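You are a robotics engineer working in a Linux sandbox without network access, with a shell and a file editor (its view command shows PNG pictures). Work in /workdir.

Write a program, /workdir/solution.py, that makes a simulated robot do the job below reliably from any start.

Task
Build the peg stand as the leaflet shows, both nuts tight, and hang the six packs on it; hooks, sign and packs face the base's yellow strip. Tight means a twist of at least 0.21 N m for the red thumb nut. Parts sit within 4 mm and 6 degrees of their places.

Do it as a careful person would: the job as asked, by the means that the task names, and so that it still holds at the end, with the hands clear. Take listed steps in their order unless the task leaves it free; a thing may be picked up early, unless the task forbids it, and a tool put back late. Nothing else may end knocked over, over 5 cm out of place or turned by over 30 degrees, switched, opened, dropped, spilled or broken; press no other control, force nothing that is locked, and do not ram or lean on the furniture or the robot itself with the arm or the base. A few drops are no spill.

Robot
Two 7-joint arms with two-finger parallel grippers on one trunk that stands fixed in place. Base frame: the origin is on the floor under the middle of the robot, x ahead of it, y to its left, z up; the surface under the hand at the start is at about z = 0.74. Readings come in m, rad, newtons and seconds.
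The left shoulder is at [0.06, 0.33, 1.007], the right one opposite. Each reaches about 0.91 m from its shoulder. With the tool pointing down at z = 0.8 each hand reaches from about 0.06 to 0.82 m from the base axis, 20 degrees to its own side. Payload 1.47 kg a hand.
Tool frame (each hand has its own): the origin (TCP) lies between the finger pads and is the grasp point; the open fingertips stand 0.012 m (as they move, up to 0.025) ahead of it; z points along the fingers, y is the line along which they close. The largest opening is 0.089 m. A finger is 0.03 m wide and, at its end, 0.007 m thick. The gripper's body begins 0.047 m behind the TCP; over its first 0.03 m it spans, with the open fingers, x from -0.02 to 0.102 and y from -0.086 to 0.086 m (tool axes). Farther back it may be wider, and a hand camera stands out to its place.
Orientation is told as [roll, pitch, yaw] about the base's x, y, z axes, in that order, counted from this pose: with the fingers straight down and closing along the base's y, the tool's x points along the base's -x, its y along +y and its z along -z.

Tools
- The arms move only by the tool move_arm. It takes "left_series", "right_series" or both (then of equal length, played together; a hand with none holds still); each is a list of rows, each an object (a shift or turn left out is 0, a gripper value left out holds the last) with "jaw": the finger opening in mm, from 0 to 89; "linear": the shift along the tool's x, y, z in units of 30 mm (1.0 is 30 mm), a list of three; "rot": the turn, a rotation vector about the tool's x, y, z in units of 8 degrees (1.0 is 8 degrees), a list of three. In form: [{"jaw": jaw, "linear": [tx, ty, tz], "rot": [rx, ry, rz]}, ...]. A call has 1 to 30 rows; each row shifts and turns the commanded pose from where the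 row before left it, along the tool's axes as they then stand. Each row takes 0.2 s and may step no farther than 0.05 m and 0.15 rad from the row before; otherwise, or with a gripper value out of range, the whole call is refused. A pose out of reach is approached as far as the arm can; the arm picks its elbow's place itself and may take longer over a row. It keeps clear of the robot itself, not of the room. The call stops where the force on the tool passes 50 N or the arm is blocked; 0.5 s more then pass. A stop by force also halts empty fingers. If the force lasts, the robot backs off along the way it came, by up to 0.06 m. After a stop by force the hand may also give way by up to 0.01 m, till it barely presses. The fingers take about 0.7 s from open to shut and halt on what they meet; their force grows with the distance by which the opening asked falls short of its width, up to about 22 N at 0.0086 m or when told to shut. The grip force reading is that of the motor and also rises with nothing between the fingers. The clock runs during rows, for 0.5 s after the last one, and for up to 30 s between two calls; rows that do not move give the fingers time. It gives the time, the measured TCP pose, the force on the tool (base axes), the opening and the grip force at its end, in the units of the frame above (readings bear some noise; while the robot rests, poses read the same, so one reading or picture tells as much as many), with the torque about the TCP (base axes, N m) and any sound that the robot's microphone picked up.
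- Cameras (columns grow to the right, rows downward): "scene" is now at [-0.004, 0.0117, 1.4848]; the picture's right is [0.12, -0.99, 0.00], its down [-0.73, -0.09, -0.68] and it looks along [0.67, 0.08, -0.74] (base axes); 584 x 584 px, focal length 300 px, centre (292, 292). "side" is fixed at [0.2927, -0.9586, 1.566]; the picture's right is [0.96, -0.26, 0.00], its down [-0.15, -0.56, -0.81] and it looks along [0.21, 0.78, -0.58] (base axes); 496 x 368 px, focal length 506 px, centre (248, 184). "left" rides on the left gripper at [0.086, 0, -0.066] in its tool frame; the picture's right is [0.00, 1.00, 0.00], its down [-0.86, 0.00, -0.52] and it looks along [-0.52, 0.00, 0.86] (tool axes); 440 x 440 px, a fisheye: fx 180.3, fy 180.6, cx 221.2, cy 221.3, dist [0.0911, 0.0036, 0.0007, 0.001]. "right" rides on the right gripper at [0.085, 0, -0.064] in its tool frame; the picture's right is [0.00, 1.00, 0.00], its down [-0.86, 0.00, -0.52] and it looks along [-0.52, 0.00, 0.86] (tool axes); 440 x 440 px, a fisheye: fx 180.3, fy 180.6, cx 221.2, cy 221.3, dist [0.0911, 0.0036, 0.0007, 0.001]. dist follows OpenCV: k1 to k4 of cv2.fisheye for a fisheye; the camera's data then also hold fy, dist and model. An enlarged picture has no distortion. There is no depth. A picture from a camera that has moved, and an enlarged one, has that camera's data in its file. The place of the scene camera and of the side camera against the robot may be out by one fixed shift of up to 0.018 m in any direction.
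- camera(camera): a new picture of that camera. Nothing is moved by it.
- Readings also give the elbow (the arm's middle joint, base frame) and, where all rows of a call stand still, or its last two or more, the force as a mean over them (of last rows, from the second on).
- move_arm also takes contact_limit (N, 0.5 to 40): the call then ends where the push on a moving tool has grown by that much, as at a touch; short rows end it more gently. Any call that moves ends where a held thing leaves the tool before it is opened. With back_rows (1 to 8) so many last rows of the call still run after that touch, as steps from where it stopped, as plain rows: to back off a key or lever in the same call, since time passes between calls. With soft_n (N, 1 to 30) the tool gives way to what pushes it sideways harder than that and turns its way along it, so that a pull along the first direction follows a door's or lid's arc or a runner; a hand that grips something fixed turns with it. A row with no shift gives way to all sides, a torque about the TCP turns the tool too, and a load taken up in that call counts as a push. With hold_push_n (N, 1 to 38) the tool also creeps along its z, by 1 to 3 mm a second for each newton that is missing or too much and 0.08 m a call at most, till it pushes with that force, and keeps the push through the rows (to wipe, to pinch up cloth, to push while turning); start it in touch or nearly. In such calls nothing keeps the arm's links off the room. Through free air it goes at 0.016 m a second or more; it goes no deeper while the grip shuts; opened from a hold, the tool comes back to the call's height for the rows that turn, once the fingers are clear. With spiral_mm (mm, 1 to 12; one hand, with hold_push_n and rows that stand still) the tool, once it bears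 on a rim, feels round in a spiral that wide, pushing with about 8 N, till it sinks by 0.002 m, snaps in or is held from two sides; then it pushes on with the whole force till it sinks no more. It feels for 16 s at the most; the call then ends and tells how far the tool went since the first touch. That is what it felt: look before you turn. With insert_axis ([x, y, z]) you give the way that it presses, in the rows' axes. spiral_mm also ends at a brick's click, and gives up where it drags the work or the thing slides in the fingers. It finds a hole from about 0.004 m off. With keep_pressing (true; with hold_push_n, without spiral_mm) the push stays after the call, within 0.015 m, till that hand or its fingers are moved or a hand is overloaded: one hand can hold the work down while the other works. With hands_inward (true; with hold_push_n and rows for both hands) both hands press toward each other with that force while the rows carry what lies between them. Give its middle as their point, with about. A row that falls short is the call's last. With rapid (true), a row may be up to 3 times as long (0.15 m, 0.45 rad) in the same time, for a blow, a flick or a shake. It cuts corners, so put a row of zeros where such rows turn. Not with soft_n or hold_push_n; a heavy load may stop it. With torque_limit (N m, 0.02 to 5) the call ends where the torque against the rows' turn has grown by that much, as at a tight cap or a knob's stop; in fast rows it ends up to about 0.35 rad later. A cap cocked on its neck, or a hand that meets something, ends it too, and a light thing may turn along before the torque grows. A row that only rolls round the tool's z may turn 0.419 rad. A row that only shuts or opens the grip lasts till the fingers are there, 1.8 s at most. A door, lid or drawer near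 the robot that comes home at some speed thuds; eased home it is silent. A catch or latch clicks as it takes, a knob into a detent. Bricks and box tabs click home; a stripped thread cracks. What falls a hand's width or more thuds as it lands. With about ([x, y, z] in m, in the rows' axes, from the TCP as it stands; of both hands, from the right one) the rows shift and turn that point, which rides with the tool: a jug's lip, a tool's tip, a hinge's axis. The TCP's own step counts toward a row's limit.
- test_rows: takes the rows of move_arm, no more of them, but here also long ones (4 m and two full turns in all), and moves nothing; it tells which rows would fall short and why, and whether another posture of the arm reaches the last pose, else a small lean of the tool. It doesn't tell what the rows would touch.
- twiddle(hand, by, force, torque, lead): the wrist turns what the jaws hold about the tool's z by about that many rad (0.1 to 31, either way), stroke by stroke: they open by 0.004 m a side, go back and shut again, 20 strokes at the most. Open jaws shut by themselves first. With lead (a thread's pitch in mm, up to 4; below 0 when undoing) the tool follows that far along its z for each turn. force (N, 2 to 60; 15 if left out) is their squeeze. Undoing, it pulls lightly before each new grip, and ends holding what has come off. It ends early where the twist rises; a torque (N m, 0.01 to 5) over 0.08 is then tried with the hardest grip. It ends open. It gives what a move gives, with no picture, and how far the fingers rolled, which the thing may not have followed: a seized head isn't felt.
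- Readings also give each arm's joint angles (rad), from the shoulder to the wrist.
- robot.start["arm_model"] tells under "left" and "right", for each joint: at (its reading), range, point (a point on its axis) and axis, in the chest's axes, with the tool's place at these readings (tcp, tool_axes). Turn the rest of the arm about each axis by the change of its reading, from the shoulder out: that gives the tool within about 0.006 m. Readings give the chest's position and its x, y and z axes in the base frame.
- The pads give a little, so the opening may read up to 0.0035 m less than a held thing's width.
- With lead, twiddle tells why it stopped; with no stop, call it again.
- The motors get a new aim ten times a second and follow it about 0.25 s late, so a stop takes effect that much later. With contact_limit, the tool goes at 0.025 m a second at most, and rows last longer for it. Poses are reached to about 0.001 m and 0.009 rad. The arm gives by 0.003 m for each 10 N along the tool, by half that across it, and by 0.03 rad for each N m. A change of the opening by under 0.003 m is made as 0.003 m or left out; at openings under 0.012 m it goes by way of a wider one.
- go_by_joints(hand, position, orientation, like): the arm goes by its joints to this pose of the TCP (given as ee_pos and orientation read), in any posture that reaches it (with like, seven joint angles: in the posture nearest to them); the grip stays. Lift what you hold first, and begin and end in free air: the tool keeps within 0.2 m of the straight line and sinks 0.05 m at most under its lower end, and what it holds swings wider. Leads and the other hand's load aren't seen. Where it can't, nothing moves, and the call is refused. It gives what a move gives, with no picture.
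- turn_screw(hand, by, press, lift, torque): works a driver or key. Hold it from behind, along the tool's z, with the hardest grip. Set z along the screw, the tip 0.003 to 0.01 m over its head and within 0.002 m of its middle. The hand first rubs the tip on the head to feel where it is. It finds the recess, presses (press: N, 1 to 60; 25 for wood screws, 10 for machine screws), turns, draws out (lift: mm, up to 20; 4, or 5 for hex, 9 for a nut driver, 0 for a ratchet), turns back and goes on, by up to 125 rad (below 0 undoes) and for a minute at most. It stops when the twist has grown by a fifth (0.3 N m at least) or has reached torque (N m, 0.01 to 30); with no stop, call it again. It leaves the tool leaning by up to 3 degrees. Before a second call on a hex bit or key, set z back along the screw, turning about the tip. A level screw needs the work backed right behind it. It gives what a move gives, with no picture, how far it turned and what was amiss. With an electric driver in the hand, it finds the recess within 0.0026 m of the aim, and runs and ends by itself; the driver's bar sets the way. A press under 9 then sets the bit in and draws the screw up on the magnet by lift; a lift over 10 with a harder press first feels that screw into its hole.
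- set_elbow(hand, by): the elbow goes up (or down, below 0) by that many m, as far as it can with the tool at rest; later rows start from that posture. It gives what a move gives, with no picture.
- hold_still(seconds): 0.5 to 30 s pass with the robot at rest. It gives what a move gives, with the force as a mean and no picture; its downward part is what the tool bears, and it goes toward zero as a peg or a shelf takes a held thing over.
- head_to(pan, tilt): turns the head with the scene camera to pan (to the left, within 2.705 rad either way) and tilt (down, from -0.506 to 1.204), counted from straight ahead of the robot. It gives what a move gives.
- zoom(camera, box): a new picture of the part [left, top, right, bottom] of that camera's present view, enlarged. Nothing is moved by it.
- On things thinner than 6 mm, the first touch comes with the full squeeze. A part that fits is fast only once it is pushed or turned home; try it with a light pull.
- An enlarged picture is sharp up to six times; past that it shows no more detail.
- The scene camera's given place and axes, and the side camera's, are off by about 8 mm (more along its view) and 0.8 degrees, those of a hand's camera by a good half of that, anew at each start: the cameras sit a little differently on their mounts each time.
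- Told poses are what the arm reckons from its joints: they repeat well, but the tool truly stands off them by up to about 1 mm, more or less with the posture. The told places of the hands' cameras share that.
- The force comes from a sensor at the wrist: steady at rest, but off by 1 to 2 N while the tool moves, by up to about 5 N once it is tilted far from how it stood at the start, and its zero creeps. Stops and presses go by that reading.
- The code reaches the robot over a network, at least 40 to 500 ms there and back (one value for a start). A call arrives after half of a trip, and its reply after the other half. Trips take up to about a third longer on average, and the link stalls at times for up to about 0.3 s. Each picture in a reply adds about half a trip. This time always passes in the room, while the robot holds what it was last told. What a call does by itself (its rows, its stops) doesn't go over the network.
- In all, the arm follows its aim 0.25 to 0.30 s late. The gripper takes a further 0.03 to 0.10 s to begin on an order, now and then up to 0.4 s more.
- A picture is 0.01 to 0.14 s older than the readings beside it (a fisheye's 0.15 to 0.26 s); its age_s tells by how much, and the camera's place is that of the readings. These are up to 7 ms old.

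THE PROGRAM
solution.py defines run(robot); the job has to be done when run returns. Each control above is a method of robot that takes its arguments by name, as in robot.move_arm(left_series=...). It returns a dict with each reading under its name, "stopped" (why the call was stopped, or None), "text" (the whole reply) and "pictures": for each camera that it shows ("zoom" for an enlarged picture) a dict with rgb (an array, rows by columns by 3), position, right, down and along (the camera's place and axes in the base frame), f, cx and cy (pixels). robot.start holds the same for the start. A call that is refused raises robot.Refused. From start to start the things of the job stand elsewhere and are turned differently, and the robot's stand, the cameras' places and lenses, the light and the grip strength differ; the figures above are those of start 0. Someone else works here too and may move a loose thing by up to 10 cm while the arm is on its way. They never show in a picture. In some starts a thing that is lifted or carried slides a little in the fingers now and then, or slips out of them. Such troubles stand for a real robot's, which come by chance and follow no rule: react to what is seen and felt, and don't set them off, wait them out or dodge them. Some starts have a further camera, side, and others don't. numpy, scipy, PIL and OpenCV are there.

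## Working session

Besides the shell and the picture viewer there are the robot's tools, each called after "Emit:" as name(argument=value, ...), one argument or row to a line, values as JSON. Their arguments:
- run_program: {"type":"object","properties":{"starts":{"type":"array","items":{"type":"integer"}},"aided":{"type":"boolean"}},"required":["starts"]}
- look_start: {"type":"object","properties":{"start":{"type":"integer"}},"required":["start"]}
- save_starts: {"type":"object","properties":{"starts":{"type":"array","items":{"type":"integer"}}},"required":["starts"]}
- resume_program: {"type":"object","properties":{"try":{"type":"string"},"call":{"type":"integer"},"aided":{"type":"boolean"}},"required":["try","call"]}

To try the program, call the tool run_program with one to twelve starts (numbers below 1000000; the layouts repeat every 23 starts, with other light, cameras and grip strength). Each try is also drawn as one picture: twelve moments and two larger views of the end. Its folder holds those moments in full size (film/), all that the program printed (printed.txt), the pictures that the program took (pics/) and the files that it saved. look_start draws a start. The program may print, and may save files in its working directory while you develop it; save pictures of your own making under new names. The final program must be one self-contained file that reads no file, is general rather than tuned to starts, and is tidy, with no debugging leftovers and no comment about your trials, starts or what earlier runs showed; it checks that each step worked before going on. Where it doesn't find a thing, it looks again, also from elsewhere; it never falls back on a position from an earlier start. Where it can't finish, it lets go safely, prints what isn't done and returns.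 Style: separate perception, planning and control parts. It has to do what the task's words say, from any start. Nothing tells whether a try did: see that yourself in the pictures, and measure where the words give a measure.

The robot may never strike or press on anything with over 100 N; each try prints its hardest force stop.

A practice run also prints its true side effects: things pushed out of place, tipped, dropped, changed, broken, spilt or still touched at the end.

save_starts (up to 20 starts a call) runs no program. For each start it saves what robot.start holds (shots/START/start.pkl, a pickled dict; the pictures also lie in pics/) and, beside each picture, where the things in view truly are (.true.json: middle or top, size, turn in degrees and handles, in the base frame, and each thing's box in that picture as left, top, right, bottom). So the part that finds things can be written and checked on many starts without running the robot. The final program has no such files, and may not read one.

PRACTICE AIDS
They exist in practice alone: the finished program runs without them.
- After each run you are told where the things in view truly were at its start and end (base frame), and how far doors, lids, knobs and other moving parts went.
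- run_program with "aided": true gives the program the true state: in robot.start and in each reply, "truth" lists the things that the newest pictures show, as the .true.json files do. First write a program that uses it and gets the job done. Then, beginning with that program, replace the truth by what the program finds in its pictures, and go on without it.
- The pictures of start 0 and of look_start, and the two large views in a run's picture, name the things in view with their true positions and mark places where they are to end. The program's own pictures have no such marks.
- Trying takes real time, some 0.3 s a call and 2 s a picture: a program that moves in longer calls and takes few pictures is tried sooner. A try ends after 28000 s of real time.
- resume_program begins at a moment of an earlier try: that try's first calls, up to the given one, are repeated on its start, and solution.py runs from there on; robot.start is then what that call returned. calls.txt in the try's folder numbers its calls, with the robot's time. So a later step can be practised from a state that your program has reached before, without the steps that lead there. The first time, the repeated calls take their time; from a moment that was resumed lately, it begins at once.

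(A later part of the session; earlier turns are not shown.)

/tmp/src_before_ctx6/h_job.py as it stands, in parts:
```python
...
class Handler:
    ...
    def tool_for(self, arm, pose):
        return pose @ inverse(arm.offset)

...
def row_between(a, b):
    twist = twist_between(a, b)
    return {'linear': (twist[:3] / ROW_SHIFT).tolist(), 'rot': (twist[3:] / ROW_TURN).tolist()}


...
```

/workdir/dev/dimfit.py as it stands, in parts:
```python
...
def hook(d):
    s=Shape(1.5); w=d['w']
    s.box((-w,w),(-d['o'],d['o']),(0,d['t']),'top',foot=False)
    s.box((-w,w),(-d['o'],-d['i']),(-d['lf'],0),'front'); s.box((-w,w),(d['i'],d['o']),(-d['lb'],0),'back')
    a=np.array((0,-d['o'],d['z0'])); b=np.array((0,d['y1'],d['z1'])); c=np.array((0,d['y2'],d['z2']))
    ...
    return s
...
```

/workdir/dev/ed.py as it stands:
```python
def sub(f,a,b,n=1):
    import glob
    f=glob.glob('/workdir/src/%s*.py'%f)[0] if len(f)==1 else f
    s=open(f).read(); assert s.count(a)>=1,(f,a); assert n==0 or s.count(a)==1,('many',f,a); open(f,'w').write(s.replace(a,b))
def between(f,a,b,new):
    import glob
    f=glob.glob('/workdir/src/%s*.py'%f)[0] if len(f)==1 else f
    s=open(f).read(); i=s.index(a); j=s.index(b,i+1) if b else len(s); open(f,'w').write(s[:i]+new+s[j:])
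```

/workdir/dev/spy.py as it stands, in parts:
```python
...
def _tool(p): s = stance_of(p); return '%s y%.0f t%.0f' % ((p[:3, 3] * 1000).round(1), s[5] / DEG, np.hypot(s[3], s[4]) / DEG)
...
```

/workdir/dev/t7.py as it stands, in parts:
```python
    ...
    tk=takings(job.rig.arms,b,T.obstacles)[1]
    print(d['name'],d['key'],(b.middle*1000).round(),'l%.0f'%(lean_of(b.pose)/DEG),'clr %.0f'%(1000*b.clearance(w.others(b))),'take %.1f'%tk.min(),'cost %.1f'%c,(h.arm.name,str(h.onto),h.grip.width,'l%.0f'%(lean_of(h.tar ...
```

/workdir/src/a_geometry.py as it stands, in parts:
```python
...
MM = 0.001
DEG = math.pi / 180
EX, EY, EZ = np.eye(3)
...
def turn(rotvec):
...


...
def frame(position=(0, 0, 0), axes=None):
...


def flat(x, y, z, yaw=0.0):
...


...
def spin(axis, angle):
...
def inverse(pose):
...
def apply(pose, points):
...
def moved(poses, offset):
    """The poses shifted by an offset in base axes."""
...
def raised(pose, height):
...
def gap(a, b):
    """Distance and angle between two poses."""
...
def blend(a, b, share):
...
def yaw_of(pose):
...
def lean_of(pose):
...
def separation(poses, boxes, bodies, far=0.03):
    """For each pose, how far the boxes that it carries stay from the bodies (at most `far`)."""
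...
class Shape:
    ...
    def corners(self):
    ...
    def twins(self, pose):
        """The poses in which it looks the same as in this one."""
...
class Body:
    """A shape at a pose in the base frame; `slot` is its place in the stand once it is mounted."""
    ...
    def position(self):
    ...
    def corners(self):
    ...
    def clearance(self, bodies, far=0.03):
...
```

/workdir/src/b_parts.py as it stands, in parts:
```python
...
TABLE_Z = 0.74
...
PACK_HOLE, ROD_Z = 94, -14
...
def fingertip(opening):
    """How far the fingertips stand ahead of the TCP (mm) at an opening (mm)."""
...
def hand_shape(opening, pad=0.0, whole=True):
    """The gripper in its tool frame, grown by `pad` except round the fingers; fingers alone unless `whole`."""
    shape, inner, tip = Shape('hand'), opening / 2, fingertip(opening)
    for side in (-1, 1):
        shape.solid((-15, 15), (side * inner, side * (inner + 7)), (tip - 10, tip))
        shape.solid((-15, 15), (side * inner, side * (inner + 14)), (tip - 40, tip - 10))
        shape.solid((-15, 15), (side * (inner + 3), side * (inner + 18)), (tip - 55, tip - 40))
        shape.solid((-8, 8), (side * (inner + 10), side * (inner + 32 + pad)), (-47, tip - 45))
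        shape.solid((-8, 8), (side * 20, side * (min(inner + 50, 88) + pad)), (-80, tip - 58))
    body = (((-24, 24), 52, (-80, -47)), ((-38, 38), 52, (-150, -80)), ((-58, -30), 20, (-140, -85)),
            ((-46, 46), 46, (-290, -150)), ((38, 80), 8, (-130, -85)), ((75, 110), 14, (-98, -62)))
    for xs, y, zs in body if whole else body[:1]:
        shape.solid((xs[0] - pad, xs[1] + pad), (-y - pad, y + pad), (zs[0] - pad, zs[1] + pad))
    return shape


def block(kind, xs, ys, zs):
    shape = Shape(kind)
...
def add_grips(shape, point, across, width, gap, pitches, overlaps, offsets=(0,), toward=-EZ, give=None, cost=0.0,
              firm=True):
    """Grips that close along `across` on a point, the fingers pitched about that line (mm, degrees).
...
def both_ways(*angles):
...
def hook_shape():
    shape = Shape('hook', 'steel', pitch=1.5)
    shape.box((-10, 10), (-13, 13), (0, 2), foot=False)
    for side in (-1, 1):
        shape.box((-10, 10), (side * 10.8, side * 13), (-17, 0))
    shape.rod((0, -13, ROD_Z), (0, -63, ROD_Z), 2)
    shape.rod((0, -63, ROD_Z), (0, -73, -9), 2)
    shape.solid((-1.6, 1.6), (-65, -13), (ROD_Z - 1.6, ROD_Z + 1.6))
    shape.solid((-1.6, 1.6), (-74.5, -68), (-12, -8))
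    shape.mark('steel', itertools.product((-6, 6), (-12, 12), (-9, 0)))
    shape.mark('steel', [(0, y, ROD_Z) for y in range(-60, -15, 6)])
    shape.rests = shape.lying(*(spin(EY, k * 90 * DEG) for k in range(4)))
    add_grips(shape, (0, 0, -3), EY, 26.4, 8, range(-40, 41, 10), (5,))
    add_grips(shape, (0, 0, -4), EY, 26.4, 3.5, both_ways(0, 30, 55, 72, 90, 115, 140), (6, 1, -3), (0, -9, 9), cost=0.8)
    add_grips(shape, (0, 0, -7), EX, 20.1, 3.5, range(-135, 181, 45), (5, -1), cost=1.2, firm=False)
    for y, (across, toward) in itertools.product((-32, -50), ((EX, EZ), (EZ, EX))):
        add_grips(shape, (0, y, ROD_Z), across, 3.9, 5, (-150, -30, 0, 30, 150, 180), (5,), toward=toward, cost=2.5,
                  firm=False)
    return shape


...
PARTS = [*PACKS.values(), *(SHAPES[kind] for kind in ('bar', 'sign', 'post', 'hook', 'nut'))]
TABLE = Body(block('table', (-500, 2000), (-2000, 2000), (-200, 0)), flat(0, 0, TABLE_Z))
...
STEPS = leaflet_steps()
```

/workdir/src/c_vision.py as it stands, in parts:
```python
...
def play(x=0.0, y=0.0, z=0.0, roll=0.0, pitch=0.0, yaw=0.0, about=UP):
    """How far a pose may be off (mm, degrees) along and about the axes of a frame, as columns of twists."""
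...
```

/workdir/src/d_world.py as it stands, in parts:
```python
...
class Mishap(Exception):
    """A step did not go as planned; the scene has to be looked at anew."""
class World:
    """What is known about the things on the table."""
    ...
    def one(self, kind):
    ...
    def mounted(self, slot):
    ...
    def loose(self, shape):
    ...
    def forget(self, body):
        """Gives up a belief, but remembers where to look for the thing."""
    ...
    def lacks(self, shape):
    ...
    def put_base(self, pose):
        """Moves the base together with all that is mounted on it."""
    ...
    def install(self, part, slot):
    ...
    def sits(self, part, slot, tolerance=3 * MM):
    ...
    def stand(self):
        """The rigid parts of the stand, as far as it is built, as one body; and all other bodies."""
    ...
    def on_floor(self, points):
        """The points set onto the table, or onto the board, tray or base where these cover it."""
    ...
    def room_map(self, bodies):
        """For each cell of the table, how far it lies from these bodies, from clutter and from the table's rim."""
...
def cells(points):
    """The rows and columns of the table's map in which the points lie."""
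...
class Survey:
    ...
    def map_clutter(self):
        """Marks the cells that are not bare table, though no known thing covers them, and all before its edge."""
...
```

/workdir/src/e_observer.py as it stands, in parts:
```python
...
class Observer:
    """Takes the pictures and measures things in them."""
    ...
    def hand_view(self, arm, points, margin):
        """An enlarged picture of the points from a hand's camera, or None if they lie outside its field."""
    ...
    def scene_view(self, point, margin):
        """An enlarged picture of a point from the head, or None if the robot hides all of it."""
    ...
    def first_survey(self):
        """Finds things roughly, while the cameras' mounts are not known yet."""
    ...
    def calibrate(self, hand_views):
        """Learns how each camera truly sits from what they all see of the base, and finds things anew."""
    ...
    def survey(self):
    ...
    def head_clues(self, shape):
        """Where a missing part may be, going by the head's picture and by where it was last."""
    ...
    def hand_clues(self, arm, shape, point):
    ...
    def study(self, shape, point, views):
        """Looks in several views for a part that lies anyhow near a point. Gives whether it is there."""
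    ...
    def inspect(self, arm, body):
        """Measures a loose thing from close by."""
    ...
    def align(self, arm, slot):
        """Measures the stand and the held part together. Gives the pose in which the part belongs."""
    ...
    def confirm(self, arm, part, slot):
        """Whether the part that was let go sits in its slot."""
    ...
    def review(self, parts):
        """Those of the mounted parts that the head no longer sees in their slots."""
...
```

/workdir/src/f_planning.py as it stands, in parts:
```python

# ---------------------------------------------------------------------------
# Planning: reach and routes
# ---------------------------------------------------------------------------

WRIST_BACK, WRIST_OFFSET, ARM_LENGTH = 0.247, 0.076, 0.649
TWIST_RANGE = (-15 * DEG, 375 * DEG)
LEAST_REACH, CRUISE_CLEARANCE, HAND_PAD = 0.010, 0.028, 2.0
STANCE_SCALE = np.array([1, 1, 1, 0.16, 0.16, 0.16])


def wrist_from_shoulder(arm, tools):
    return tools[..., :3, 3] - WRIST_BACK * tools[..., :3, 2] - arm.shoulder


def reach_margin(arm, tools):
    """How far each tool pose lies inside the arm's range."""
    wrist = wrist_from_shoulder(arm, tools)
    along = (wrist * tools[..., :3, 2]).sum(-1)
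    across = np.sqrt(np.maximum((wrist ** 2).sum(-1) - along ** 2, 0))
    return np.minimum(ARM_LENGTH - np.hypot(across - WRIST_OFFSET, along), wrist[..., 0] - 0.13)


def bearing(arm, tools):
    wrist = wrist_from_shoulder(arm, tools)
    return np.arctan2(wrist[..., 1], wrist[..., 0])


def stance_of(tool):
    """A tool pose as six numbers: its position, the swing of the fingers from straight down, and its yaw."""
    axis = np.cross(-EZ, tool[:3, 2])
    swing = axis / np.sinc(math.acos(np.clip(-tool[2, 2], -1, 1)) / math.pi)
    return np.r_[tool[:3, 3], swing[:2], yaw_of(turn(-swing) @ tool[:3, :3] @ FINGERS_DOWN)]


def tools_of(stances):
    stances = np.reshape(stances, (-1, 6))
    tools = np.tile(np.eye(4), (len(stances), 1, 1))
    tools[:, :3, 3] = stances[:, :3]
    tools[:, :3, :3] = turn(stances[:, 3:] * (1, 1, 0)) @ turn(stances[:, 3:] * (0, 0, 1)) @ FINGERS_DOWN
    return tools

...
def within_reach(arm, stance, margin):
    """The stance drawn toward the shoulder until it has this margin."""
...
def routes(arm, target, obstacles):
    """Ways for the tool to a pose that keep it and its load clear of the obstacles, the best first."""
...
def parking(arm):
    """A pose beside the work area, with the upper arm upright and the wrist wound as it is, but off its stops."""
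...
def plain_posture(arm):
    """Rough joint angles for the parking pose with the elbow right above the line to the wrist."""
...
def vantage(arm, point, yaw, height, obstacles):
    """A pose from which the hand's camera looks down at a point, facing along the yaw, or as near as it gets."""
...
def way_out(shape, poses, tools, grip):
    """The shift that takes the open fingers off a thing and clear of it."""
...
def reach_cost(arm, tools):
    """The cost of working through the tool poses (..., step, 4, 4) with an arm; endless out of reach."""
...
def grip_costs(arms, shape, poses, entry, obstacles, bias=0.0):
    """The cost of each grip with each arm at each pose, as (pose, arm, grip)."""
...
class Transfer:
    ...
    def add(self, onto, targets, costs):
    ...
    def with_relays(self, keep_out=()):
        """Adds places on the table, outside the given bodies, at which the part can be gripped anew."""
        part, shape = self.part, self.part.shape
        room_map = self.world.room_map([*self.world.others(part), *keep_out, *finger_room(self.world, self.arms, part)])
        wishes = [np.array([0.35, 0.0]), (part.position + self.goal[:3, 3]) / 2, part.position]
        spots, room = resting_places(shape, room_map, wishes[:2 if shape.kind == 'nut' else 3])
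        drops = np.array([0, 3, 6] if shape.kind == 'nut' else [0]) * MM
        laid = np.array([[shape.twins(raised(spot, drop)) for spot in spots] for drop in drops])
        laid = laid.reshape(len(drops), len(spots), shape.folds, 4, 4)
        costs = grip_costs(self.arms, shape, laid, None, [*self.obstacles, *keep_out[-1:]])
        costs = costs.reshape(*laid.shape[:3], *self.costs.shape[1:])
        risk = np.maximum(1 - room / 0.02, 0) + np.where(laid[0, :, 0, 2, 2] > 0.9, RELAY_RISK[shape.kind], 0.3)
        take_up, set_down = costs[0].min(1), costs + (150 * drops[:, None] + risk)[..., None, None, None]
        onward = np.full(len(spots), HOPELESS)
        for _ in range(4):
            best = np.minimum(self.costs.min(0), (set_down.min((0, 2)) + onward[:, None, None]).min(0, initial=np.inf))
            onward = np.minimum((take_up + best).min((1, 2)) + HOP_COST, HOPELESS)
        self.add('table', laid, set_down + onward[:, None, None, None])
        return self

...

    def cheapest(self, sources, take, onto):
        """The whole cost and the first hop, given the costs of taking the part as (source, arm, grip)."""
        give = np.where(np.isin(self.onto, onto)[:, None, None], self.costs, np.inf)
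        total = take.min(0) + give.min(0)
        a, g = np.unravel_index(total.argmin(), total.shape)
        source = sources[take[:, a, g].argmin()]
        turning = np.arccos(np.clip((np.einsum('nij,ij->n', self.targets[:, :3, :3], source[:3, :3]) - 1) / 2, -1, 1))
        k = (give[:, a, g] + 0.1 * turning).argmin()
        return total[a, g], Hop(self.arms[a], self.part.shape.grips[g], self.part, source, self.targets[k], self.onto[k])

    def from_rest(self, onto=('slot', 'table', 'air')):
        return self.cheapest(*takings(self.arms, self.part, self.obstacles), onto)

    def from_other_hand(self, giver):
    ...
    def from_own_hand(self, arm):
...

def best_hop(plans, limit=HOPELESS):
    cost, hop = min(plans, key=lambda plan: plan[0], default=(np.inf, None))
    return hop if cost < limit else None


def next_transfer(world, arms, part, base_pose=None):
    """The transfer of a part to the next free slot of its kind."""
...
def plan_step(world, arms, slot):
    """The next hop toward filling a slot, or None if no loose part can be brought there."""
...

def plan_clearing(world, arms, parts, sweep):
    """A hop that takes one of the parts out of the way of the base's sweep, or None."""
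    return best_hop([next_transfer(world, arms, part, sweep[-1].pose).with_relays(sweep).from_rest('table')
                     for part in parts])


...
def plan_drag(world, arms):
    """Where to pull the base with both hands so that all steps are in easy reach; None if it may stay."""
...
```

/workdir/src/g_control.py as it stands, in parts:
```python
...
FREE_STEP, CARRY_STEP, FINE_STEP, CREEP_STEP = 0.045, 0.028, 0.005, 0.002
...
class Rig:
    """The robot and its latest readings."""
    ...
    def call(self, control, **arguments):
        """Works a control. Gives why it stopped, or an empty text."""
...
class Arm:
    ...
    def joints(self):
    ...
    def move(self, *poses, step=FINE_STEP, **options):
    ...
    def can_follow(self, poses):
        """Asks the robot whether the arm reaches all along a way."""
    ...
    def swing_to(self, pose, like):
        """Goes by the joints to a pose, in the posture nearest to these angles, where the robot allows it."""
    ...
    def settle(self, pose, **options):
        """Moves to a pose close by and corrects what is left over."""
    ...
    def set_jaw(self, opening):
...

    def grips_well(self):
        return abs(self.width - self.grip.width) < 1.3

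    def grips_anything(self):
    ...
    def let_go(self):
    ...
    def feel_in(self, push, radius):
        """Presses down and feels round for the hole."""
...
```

```bash
cd /workdir && python3 - <<'E'
exec(open('dev/ed.py').read())
between('b',"    for y, (across, toward) in","    return shape\n\n\ndef nut_shape",'''    for y, roll in itertools.product((-33, -55), range(0, 360, 30)):
        across, _, toward = turn(roll * DEG * EY).T
        add_grips(shape, (0, y, ROD_Z), across, 3.9, 4, both_ways(0, 25), (3,), toward=toward, cost=2.5, firm=False)
''')
sub('f',"[0, 3, 6] if shape.kind == 'nut' else [0]","[0, 3, 6] if shape.kind in ('nut', 'hook') else [0]")
sub('f','''def plan_clearing(''','''Nudge = collections.namedtuple('Nudge', 'arm part tool shift')


def touches(part):
    """Poses of the shut hand in which its fingertips rest on top of a part."""
    points = []
    for low, high in part.shape.solids:
        half, longest = (high - low) / 2, np.diag(high - low)[np.argmax(high - low)]
        rise = (half / (np.abs(part.pose[2, :3]) + 1e-9)).min() * EZ
        points += [apply(part.pose, low + half + share * longest) + rise for share in (-0.35, 0, 0.35)]
    swings = [(0, 0)] + [tilt * DEG * turn(k * 45 * DEG * EZ)[:2, 0] for tilt in (22, 44) for k in range(8)]
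    tools = tools_of([(0, 0, 0, *swing, yaw * DEG) for swing in swings for yaw in range(0, 360, 45)])
    tip = np.array([(x, y, fingertip(0)) for x in (-15, 15) for y in (-7, 7)]) * MM @ tools[:, :3, :3].swapaxes(1, 2)
    lowest = tip[..., 2:] < tip[..., 2:].min(1, keepdims=True) + MM
    tools = np.concatenate([moved(tools, point - (tip * lowest).sum(1) / lowest.sum(1)) for point in points])
    return tools[separation(raised(tools, 1.5 * MM), hand_shape(0).solids, [part]) > 0]


def plan_nudge(world, arms, part):
    """How to draw a part that cannot be gripped where it lies into the open, by a fingertip on its top; or None."""
    others, hand = world.others(part) + [TABLE], hand_shape(0, HAND_PAD).solids
    shifts = np.array([length * turn(k * 30 * DEG * EZ)[:, 0] for length in (0.025, 0.05, 0.08) for k in range(12)])
    poses = np.array([[moved(part.pose, share * shift) for share in (0.15, 0.3, 0.5, 0.75, 1)] for shift in shifts])
    room = separation(poses, part.shape.solids, others[:-1], 0.03).reshape(len(shifts), -1)
    take = grip_costs(arms, part.shape, [part.shape.twins(pose) for pose in poses[:, -1]], None, others)
    costs = np.minimum(take.reshape(len(shifts), -1).min(1), 8) - 60 * room[:, -1] + 15 * np.linalg.norm(shifts, axis=1)
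    costs += 400 * np.maximum(min(part.clearance(others[:-1]), 0) - room.min(1), 0)
    costs[world.room_map([])[cells(poses[:, -1, :3, 3])] < 0.02] += 3
    tools = touches(part)
    for way in (0.0, -0.02, -0.04):
        tools = tools[separation(tools @ frame(way * EZ), hand, others) > MM]
    aside = np.linalg.norm((tools[:, :3, 3] + fingertip(0) * MM * tools[:, :3, 2] - part.middle)[:, :2], axis=1)
    plans = []
    for k in np.argsort(costs)[:12] if len(tools) else ():
        ways = np.stack([moved(tools, share * shifts[k]) for share in (0, 0.25, 0.5, 0.75, 1)], 1)
        free = separation(ways, hand, others).reshape(len(tools), -1).min(1) > MM
        for arm in arms:
            cost = np.where(free, reach_cost(arm, ways) + 2 * (1 + tools[:, 2, 2]) + 15 * aside, np.inf)
            plans.append((costs[k] + cost.min(), Nudge(arm, part, tools[cost.argmin()], shifts[k])))
    return cheapest(plans)


def plan_clearing(''')
s=open('src/f_planning.py').read().replace('self.cheapest(','self.first_hop(').replace('def cheapest(self','def first_hop(self').replace('best_hop(','cheapest(')
s=s.replace('''    cost, hop = min(plans, key=lambda plan: plan[0], default=(np.inf, None))
    return hop if cost < limit else None''','''    cost, plan = min(plans, key=lambda pair: pair[0], default=(np.inf, None))
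    return plan if cost < limit else None''')
open('src/f_planning.py','w').write(s)
open('src/h_job.py','w').write('''

# ---------------------------------------------------------------------------
# Control: handling of the parts
# ---------------------------------------------------------------------------

NUT_TORQUE, THREAD_PITCH, THREAD_LENGTH = 0.3, 1.0, 6 * MM
LIFT = 0.035


class Handler:
    """Carries out the planned moves and checks each of them."""

    def __init__(self, rig, world, observer):
        self.rig, self.world, self.observer = rig, world, observer

    def obstacles(self, arm):
        return self.world.others(arm.held) + [TABLE] + [other.hand for other in self.rig.arms if other is not arm]

    def travel(self, arm, target, unseen=()):
        """Takes the tool through free air to a pose."""
        if np.all(np.array(gap(arm.pose, target)) < (MM, DEG)):
            return
        for way in itertools.islice(routes(arm, target, [*self.obstacles(arm), *unseen]), 12):
            if arm.can_follow(way):
                stop = arm.move(*way[1:], step=CARRY_STEP if arm.held else FREE_STEP)
                self.check(arm, stop)
                if np.any(np.array(gap(arm.pose, target)) > (0.01, 4 * DEG)):
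                    raise Mishap(f'the {arm.name} hand fell short')
                return
        raise Mishap(f'there is no way for the {arm.name} hand')

    def check(self, arm, stop):
        """Raises a mishap if a move ended early or the held thing no longer sits as it was gripped."""
        if arm.held and not arm.grips_well():
            raise Mishap(f'the {arm.held.kind} slipped')
        if stop:
            raise Mishap(f'the {arm.name} hand was stopped')

    def rise(self, arm, height):
        """Lifts the hand by a step, drawing it in as far as its reach asks."""
        return arm.move(tools_of(within_reach(arm, stance_of(raised(arm.pose, height)), 0.005))[0], contact_limit=8)

    def park(self):
        """Takes both hands out of the head's view, and undoes the drift of the elbows."""
        for arm in sorted(self.rig.arms, key=lambda arm: -arm.pose[2, 3]):
            try:
                if np.linalg.norm(arm.pose[:3, 3] - parking(arm)[:3, 3]) > 0.02:
                    self.travel(arm, parking(arm))
            except Mishap:
                for _ in range(math.ceil((1.06 - arm.pose[2, 3]) / 0.04)):
                    self.rise(arm, 0.04)
            if arm.pose[2, 3] > 1.03 and (abs(arm.joints[2]) > 0.45 or gap(arm.pose, parking(arm))[0] > 0.02):
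                arm.swing_to(parking(arm), plain_posture(arm))

    def nearest_arm(self, point):
        """The arm on the point's side; the other one is taken out of its way."""
        arm, other = self.rig.arms[::1 if point[1] > 0 else -1]
        if gap(other.pose, parking(other))[0] > 0.02:
            self.park()
        return arm

    def look_round(self, point, shape):
        """Views from several sides of a point at which a thing of this shape may lie or stand."""
        arm, size = self.nearest_arm(point), shape.radius / MM
        unseen = [Body(block('unseen', (-size, size), (-size, size), (0, min(1.3 * size, 90))), frame(point))]
        aim, margin = point + min(0.3 * shape.radius, 0.02) * EZ, shape.radius + 0.03
        views = [self.observer.scene_view(aim, margin)]
        for yaw in np.array([90, 0, 270]) * DEG:
            with contextlib.suppress(Mishap):
                height = 0.2 if shape.kind == 'post' else 0.09 + 0.7 * shape.radius
                self.travel(arm, vantage(arm, aim, arm.sign * yaw, height, self.world.bodies + unseen), unseen)
                views.append(self.observer.hand_view(arm, aim, margin))
        return [view for view in views if view]

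    def grasp(self, hop):
        """Looks at a part from close by and grips it. Gives False if it lies so that a new plan is needed."""
        arm, grip, part = hop.arm, hop.grip, hop.part
        arm.set_jaw(grip.opening)
        tool = hop.source @ grip.pose
        self.travel(arm, moved(tool, way_out(part.shape, hop.source, tool, grip)))
        relation = inverse(part.pose) @ hop.source
        self.observer.inspect(arm, part)
        source = nearest_spin(part.pose, hop.source) if part.kind == 'nut' else part.pose @ relation
        tool = source @ grip.pose
        others = self.world.others(part) + [TABLE]
        if gap(source, hop.source)[1] > 10 * DEG or Body(hand_shape(grip.opening), tool).clearance(others) < -MM:
            return False
        self.travel(arm, moved(tool, way_out(part.shape, source, tool, grip)))
        self.check(arm, arm.move(tool, contact_limit=6) or arm.settle(tool, contact_limit=6))
        arm.set_jaw(grip.squeeze)
        arm.take(part, grip)
        if not arm.grips_well():
            self.withdraw(arm)
            raise Mishap(f'the fingers did not close on the {part.kind} as they should')
        return True

    def lift(self, arm):
        self.check(arm, arm.move(raised(arm.pose, LIFT), step=0.009))

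    def withdraw(self, arm):
        """Opens the fingers and takes them off the thing."""
        part, grip = arm.held, arm.grip
        arm.let_go()
        self.check(arm, arm.move(moved(arm.pose, way_out(part.shape, part.pose, arm.pose, grip)), step=0.01))

    def carry(self, arm, pose):
        self.travel(arm, arm.tool_for(pose))

    def lower(self, arm, pose, beyond):
        """Lowers the held thing to a pose, the last bit slowly, and on by up to `beyond` until it touches."""
        force = 3 if arm.held.kind in ('bar', 'sign', 'pack') else 4
        near = arm.tool_for(raised(pose, 3 * MM))
        if not (arm.pose[2, 3] > near[2, 3] + MM and arm.move(near, contact_limit=force)):
            arm.move(arm.tool_for(raised(pose, -beyond)), step=CREEP_STEP, contact_limit=force)

    def set_down(self, arm, target):
        """Sets the held thing down on the table. A nut or hook may tip or roll, so it is measured anew."""
        part = arm.held
        self.carry(arm, raised(target, LIFT))
        self.lower(arm, target, 2 * MM)
        self.withdraw(arm)
        if part.kind in ('nut', 'hook') or gap(part.pose, target)[0] > 4 * MM:
            self.world.forget(part)

    def mount(self, arm, slot, target):
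        """Brings the held part into its slot."""
        twin = inverse(self.world.goal(slot)) @ target
        if arm.held.kind == 'pack':
            self.carry(arm, target @ slot.entry[0])
            self.hang(arm, slot)
        else:
            self.carry(arm, raised(target @ slot.entry[0], 0.012))
            self.insert(arm, slot, twin)
        self.finish(arm, slot)

    def finish(self, arm, slot):
        """Takes a part that has found its seat the rest of the way, lets it go and checks that it sits."""
        part = arm.held
        if part.kind == 'nut':
            self.tighten(arm, slot)
        elif part.kind == 'pack':
            goal = self.world.goal(slot)
            arm.settle(arm.tool_for(goal @ slot.entry[-1]), contact_limit=3)
            self.lower(arm, goal, 1.5 * MM)
        self.withdraw(arm)
        if not self.observer.confirm(arm, part, slot):
            raise Mishap(f'the {slot.name} does not sit in its place')
        self.world.install(part, slot)

    def insert(self, arm, slot, twin):
        """Lowers the held part into or onto its seat, feeling for it where it does not go in."""
        part, slack = arm.held, min(slot.mouth / 4, 2.5 * MM if slot.shape.kind == 'hook' else math.inf)
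        for attempt in range(3):
            above = raised(self.world.goal(slot) @ slot.entry[0] @ twin, 0.012 * (attempt > 0))
            self.check(arm, arm.move(arm.tool_for(above), contact_limit=4))
            goal = self.observer.align(arm, slot) @ twin
            seated = raised(goal, THREAD_LENGTH if part.kind == 'nut' else 0.0)
            self.check(arm, arm.settle(arm.tool_for(raised(goal, slot.mouth + 3 * MM)), contact_limit=4))
            self.lower(arm, seated, slack)
            if seated[2, 3] + slack < part.position[2] < goal[2, 3] + slot.mouth - 6 * MM:
                arm.move(raised(arm.pose, seated[2, 3] - part.position[2] - 2 * MM), step=CREEP_STEP, contact_limit=8)
            if part.position[2] > seated[2, 3] + slack and arm.grips_well():
                arm.feel_in(10, 4)
            self.check(arm, '')
            if part.position[2] < seated[2, 3] + slack:
                return
            self.check(arm, arm.move(raised(arm.pose, 0.012)))
        raise Mishap(f'the {slot.name} does not go in')

    def tighten(self, arm, slot):
        """Spins the held nut down its stud until the twist is reached."""
        for _ in range(6):
            stop = self.rig.call('twiddle', hand=arm.name, by=25, lead=THREAD_PITCH, torque=NUT_TORQUE, force=15)
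            if stop:
                break
        if 'rose to the torque' not in stop:
            self.withdraw(arm)
            raise Mishap(f'the {slot.name} did not run down tight')

    def hang(self, arm, slot):
        """Threads the held pack onto its hook."""
        for _ in range(3):
            goal = self.observer.align(arm, slot)
            look, *way = [arm.tool_for(goal @ step) for step in slot.entry]
            self.check(arm, arm.move(way[0], step=0.008) or arm.settle(way[0]))
            stop = arm.move(*way[1:3], step=CREEP_STEP, contact_limit=3) or arm.move(way[-1], contact_limit=3)
            self.check(arm, '')
            if not stop:
                return
            back = arm.pose[:3, 3] @ goal[:3, 1] - MM
            self.check(arm, arm.move(*[pose for pose in way[::-1] if pose[:3, 3] @ goal[:3, 1] < back], look))
        raise Mishap(f'the {slot.name} does not go onto its hook')

    def nudge(self, plan):
        """Draws a part aside with the shut fingertips on its top."""
        arm, back = plan.arm, frame(-0.04 * EZ)
        arm.set_jaw(0)
        self.travel(arm, plan.tool @ back)
        if not arm.move(raised(plan.tool, 4 * MM), contact_limit=4):
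            arm.move(raised(plan.tool, -6 * MM), step=CREEP_STEP, contact_limit=4)
        start = arm.pose
        arm.move(moved(start, plan.shift), contact_limit=15)
        plan.part.pose = moved(plan.part.pose, arm.pose[:3, 3] - start[:3, 3])
        arm.move(arm.pose @ back, step=0.01)
        self.world.forget(plan.part)

    def drag_base(self, drag):
        """Pulls the base over the table by its two sockets."""
        base, arms = self.world.one('base'), self.rig.arms
        for arm, grip in zip(arms, drag.grips):
            arm.set_jaw(grip.opening)
            tool = base.pose @ grip.pose
            self.travel(arm, moved(tool, way_out(base.shape, base.pose, tool, grip)))
            self.observer.inspect(arm, base)
        for arm, grip in zip(arms, drag.grips):
            self.check(arm, arm.move(base.pose @ grip.pose, contact_limit=6))
        self.rig.play({arm: [{'jaw': 0.0}] for arm in arms})
        distance, angle = gap(base.pose, drag.target)
        shares = np.linspace(0, 1, 2 + int((distance + 0.15 * angle) / 0.006))
        holds = [inverse(base.pose) @ arm.pose for arm in arms]
        if all(abs(arm.width - grip.width) < 1.5 for arm, grip in zip(arms, drag.grips)):
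            ways = [[blend(base.pose, drag.target, share) @ hold for share in shares] for hold in holds]
            self.rig.play({arm: [row_between(a, b) for a, b in zip(way, way[1:])] for arm, way in zip(arms, ways)})
        self.world.put_base(blend(*(arm.pose @ inverse(hold) for arm, hold in zip(arms, holds)), 0.5))
        self.world.put_base(flat(*base.position[:2], TABLE_Z, yaw_of(base.pose)))
        self.rig.play({arm: [{'jaw': grip.opening}] for arm, grip in zip(arms, drag.grips)})
        self.rig.play({arm: [row_between(arm.pose, raised(arm.pose, 0.01))] * 6 for arm in arms})

    def put_away(self, arm):
        """Sets the held thing down at a free place or, failing that, right below the hand."""
        part = arm.held
        with contextlib.suppress(Mishap):
            self.rise(arm, LIFT)
            hop = cheapest([next_transfer(self.world, self.rig.arms, part).with_relays().from_own_hand(arm)], np.inf)
            if hop:
                arm.grip = arm.grip._replace(width=arm.width)
                self.set_down(arm, hop.target)
        if arm.held and arm.grips_anything():
            floor = self.world.on_floor([part.middle])[0, 2]
            arm.move(raised(arm.pose, floor - part.corners[:, 2].min() - 2 * MM), contact_limit=3)

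    def make_safe(self):
        """Frees the hands after a mishap and lifts them clear."""
        for arm in self.rig.arms:
            if part := arm.held:
                if arm.grips_anything():
                    self.put_away(arm)
                if arm.held:
                    part.airborne = not arm.grips_anything()
                    arm.let_go()
                self.world.forget(part)
            for _ in range(5):
                if arm.hand.clearance(self.world.bodies + [TABLE]) < 0.012 or arm.pose[2, 3] < 0.84:
                    self.rise(arm, 0.03)


def nearest_spin(pose, like):
    """The pose of a round thing, spun about its axis so that it is turned most like the given one."""
    between = pose[:3, :3].T @ like[:3, :3]
    pose = pose @ spin(EZ, math.atan2(between[1, 0] - between[0, 1], between[0, 0] + between[1, 1]))
    return flat(*pose[:3, 3], yaw_of(pose)) if lean_of(pose) < 8 * DEG else pose


# ---------------------------------------------------------------------------
# The job
# ---------------------------------------------------------------------------

HEAD_TILTS = (0.88, 0.8, 0.95)
LOOKOUTS = [np.array([x, y, TABLE_Z]) for x in (0.4, 0.68) for y in (-0.42, -0.14, 0.14, 0.42)]
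TRIES_PER_STEP = 14


class Job:
    def __init__(self, robot):
        self.rig, self.world = Rig(robot), World()
        self.observer = Observer(self.rig, self.world)
        self.handler = Handler(self.rig, self.world, self.observer)
        self.given_up = set()

    def undone(self):
        return [slot for slot in STEPS[1:] if not self.world.mounted(slot)]

    def prepare(self, head_tilt):
        """Clears the view, finds the things and calibrates the cameras on the base. Gives whether that worked."""
        self.rig.call('head_to', pan=0.0, tilt=head_tilt)
        self.handler.park()
        self.observer.first_survey()
        base, views = self.world.one('base'), []
        for arm in self.rig.arms if base else ():
            for yaw in np.array([15, 110, 250]) * DEG:
                with contextlib.suppress(Mishap):
                    self.handler.travel(arm, vantage(arm, base.position, arm.sign * yaw, 0.2, self.world.bodies))
                    views.append(self.observer.hand_view(arm, base.corners, 0.05))
            self.handler.park()
        return base is not None and self.observer.calibrate([view for view in views if view])

    def clues(self, shape):
        """Places at which a missing part may be: first as seen by the head, then by the hands all over the table."""
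        yield from self.observer.head_clues(shape)
        near = self.world.last_seen.get(shape) or self.world.one('board') or self.world.one('base')
        for point in sorted(LOOKOUTS, key=lambda point: np.linalg.norm(point - near.position)):
            with contextlib.suppress(Mishap):
                arm = self.handler.nearest_arm(point)
                self.handler.travel(arm, vantage(arm, point, 0.0, 0.22, self.world.bodies))
                yield from self.observer.hand_clues(arm, shape, point)

    def hunt(self, shape):
        """Finds one missing part of a shape, wherever and however it lies. Gives whether it did."""
        studied = []
        for point in self.clues(shape):
            if all(np.linalg.norm(point - other) > 0.3 * shape.radius for other in studied):
                studied.append(point)
                views = self.handler.look_round(point, shape)
                if views and self.observer.study(shape, point, views):
                    return True
        return False

    def find_missing(self, slot):
        """Hunts for all missing parts; for one that a hunt has missed, again only once it is needed."""
        for shape in PARTS:
            needed = shape is slot.shape and not self.world.loose(shape)
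            if self.world.lacks(shape) > 0 and (needed or shape not in self.given_up):
                if not all(self.hunt(shape) for _ in range(self.world.lacks(shape))):
                    self.given_up.add(shape)
                self.handler.park()

    def shift(self, hop, slot):
        """Carries out a hop. What fails in it is avoided next time, and the part is measured anew."""
        handler, arm, part, pose = self.handler, hop.arm, hop.part, hop.source
        giver = next((other for other in self.rig.arms if other.held is part), None)
        try:
            if not handler.grasp(hop):
                if giver:
                    raise Mishap(f'the {part.kind} cannot be handed over')
                return
            if giver:
                handler.withdraw(giver)
                handler.travel(giver, parking(giver))
            elif hop.onto != 'seat':
                handler.lift(arm)
            pose = hop.target
            if hop.onto == 'seat':
                handler.finish(arm, slot)
            elif hop.onto == 'slot':
                handler.mount(arm, slot, hop.target)
            elif hop.onto == 'table':
                handler.set_down(arm, hop.target)
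            else:
                handler.carry(arm, hop.target)
                self.shift(plan_hand_over(self.world, self.rig.arms, arm), slot)
        except Mishap:
            if not arm.held or arm.grips_well():
                arm.failures.append(pose @ hop.grip.pose)
            if not any(other.held is part for other in self.rig.arms):
                self.world.forget(part)
            raise

    def advance(self, slot, tolerance):
        """Does the next thing toward filling a slot."""
        world, arms = self.world, self.rig.arms
        for part in world.loose(slot.shape):
            if part.kind != 'nut' and world.sits(part, slot, tolerance):
                return world.install(part, slot)
        if slot is STEPS[1]:
            self.observer.map_clutter()
            if drag := plan_drag(world, arms):
                return self.shift(drag.clearing, slot) if drag.clearing else self.handler.drag_base(drag)
        if hop := plan_step(world, arms, slot):
            return self.shift(hop, slot)
        for part in world.loose(slot.shape):
            if nudge := plan_nudge(world, arms, part):
                arms[arms.index(nudge.arm)].failures.append(nudge.tool)
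                return self.handler.nudge(nudge)
        for part in world.loose(slot.shape):
            world.forget(part)
        raise Mishap(f'no part for the {slot.name} is found within reach')

    def fill(self, slot):
        """Works on a slot until its part sits in it."""
        for attempt in range(TRIES_PER_STEP):
            try:
                self.find_missing(slot)
                self.advance(slot, (3 + attempt / 5) * MM)
            except Exception as mishap:
                print(f'{slot.name}: {mishap}')
                self.handler.make_safe()
            self.handler.park()
            self.observer.survey()
            if self.world.mounted(slot):
                return
        raise Mishap(f'the {slot.name} could not be fitted')

    def run(self):
        if not any(self.prepare(tilt) for tilt in HEAD_TILTS):
            raise Mishap('the base is not to be found')
        for slot in STEPS[1:]:
            self.fill(slot)
        for part in self.observer.review([body for body in self.world.bodies if body.kind == 'pack']):
            slot, part.slot = part.slot, None
            self.world.forget(part)
            self.fill(slot)


def run(robot):
    job = Job(robot)
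    try:
        job.run()
    except Exception as reason:
        print(f'Stopped: {reason}')
        job.handler.make_safe()
        job.handler.park()
    undone = job.undone()
    print('Not done: ' + ', '.join(slot.name for slot in undone) if undone else 'The peg stand is built and stocked.')
''')
sub('h',"arms[arms.index(nudge.arm)].failures","nudge.arm.failures")
sub('g','''    def grips_well(self):''','''    def tool_for(self, pose):
        """The tool's pose that puts the held thing into this one."""
        return pose @ inverse(self.offset)

    def grips_well(self):''')
sub('f','''Nudge = collections''','''def plan_hand_over(world, arms, giver):
    hop = cheapest([next_transfer(world, arms, giver.held).with_relays().from_other_hand(giver)])
    if hop is None:
        raise Mishap(f'the other hand cannot take the {giver.held.kind}')
    return hop


Nudge = collections''')
sub('dev/t7.py',"'%.0fs'%(time.time()-t0))","'%.0fs'%(time.time()-t0), '' if c<50 else (lambda n: n and ('NUDGE',n.arm.name,(n.shift*1000).round(),_tool(n.tool)))(plan_nudge(w,job.rig.arms,b)))")
E
OMP_NUM_THREADS=1 python3 dev/t7.py hook 244/d05 244/d10 251/d10 239/d02 244/d02 244/d06 2>&1 | sort -k2,2 -s | sed 's/  */ /g'
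```

```text
244/d05 bar [469. 35. 753.] l146 clr -0 take inf cost inf 3s ('NUDGE', 'left', array([ -0., -25., 0.]), '[475.4 30.2 796.1] y90 t22')
244/d10 blue [ 569. -129. 768.] l90 clr -0 take inf cost inf 4s ('NUDGE', 'right', array([-80., 0., 0.]), '[ 520.8 -137.5 784.9] y90 t44')
251/d10 blue [654. -18. 761.] l90 clr 0 take inf cost inf 3s ('NUDGE', 'left', array([-80., 0., 0.]), '[609.4 -48.8 794.5] y135 t44')
239/d02 green [ 465. -236. 774.] l90 clr -2 take inf cost inf 5s ('NUDGE', 'right', array([ 13., -22., 0.]), '[ 465.5 -215.4 829.8] y-135 t22')
244/d02 green [573. 105. 762.] l91 clr -0 take inf cost inf 4s ('NUDGE', 'left', array([-40., 69., 0.]), '[553.7 146.5 791.3] y90 t44')
234/d00 hook [615. 194. 751.] l84 clr -1 take inf cost inf 4s ('NUDGE', 'left', array([-80., 0., 0.]), '[597.4 204. 788.1] y-90 t22')
234/d03 hook [464. 256. 767.] l172 clr -1 take 1.6 cost 53.1 4s ('NUDGE', 'left', array([ 0., 25., 0.]), '[468.3 249.6 800.3] y45 t0')
234/d08 hook [470. 104. 769.] l58 clr -0 take 0.1 cost 1.5 ('left', 'slot', 26.4, 'l0') 0s 
239/d00 hook [512. 207. 771.] l49 clr -8 take 3.1 cost inf 5s ('NUDGE', 'left', array([-25., 43., 0.]), '[497.1 190.8 786.4] y135 t22')
239/d03 hook [413. 155. 751.] l61 clr -0 take 1.3 cost 5.7 ('right', 'slot', 26.4, 'l0') 5s 
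239/d08 hook [533. 185. 775.] l40 clr -12 take 3.2 cost 11.8 ('left', 'table', 3.9, 'l0') 5s 
244/d00 hook [502. 219. 750.] l91 clr 13 take 1.6 cost 6.8 ('left', 'slot', 26.4, 'l0') 5s 
244/d03 hook [457. 151. 749.] l86 clr -1 take 1.7 cost 11.4 ('left', 'table', 26.4, 'l90') 4s 
248/d00 hook [575. 622. 751.] l90 clr 30 take 1.3 cost 10.9 ('left', 'table', 26.4, 'l90') 5s 
248/d03 hook [508. 151. 762.] l2 clr 1 take 3.0 cost 11.4 ('left', 'table', 20.1, 'l0') 4s 
248/d08 hook [469. 199. 749.] l89 clr 3 take 2.1 cost 11.8 ('left', 'table', 26.4, 'l90') 4s 
251/d00 hook [597. 187. 752.] l85 clr 1 take 3.7 cost 15.3 ('left', 'table', 3.9, 'l90') 4s 
251/d03 hook [595. 191. 751.] l88 clr -1 take 2.7 cost 12.8 ('left', 'table', 26.4, 'l90') 3s 
251/d08 hook [486. 413. 747.] l88 clr 22 take 1.6 cost 10.6 ('left', 'table', 26.4, 'l0') 4s 
244/d06 pink [564. 20. 761.] l90 clr -1 take inf cost inf 4s ('NUDGE', 'left', array([-50., 0., 0.]), '[537.5 23.1 793.9] y90 t44')
```

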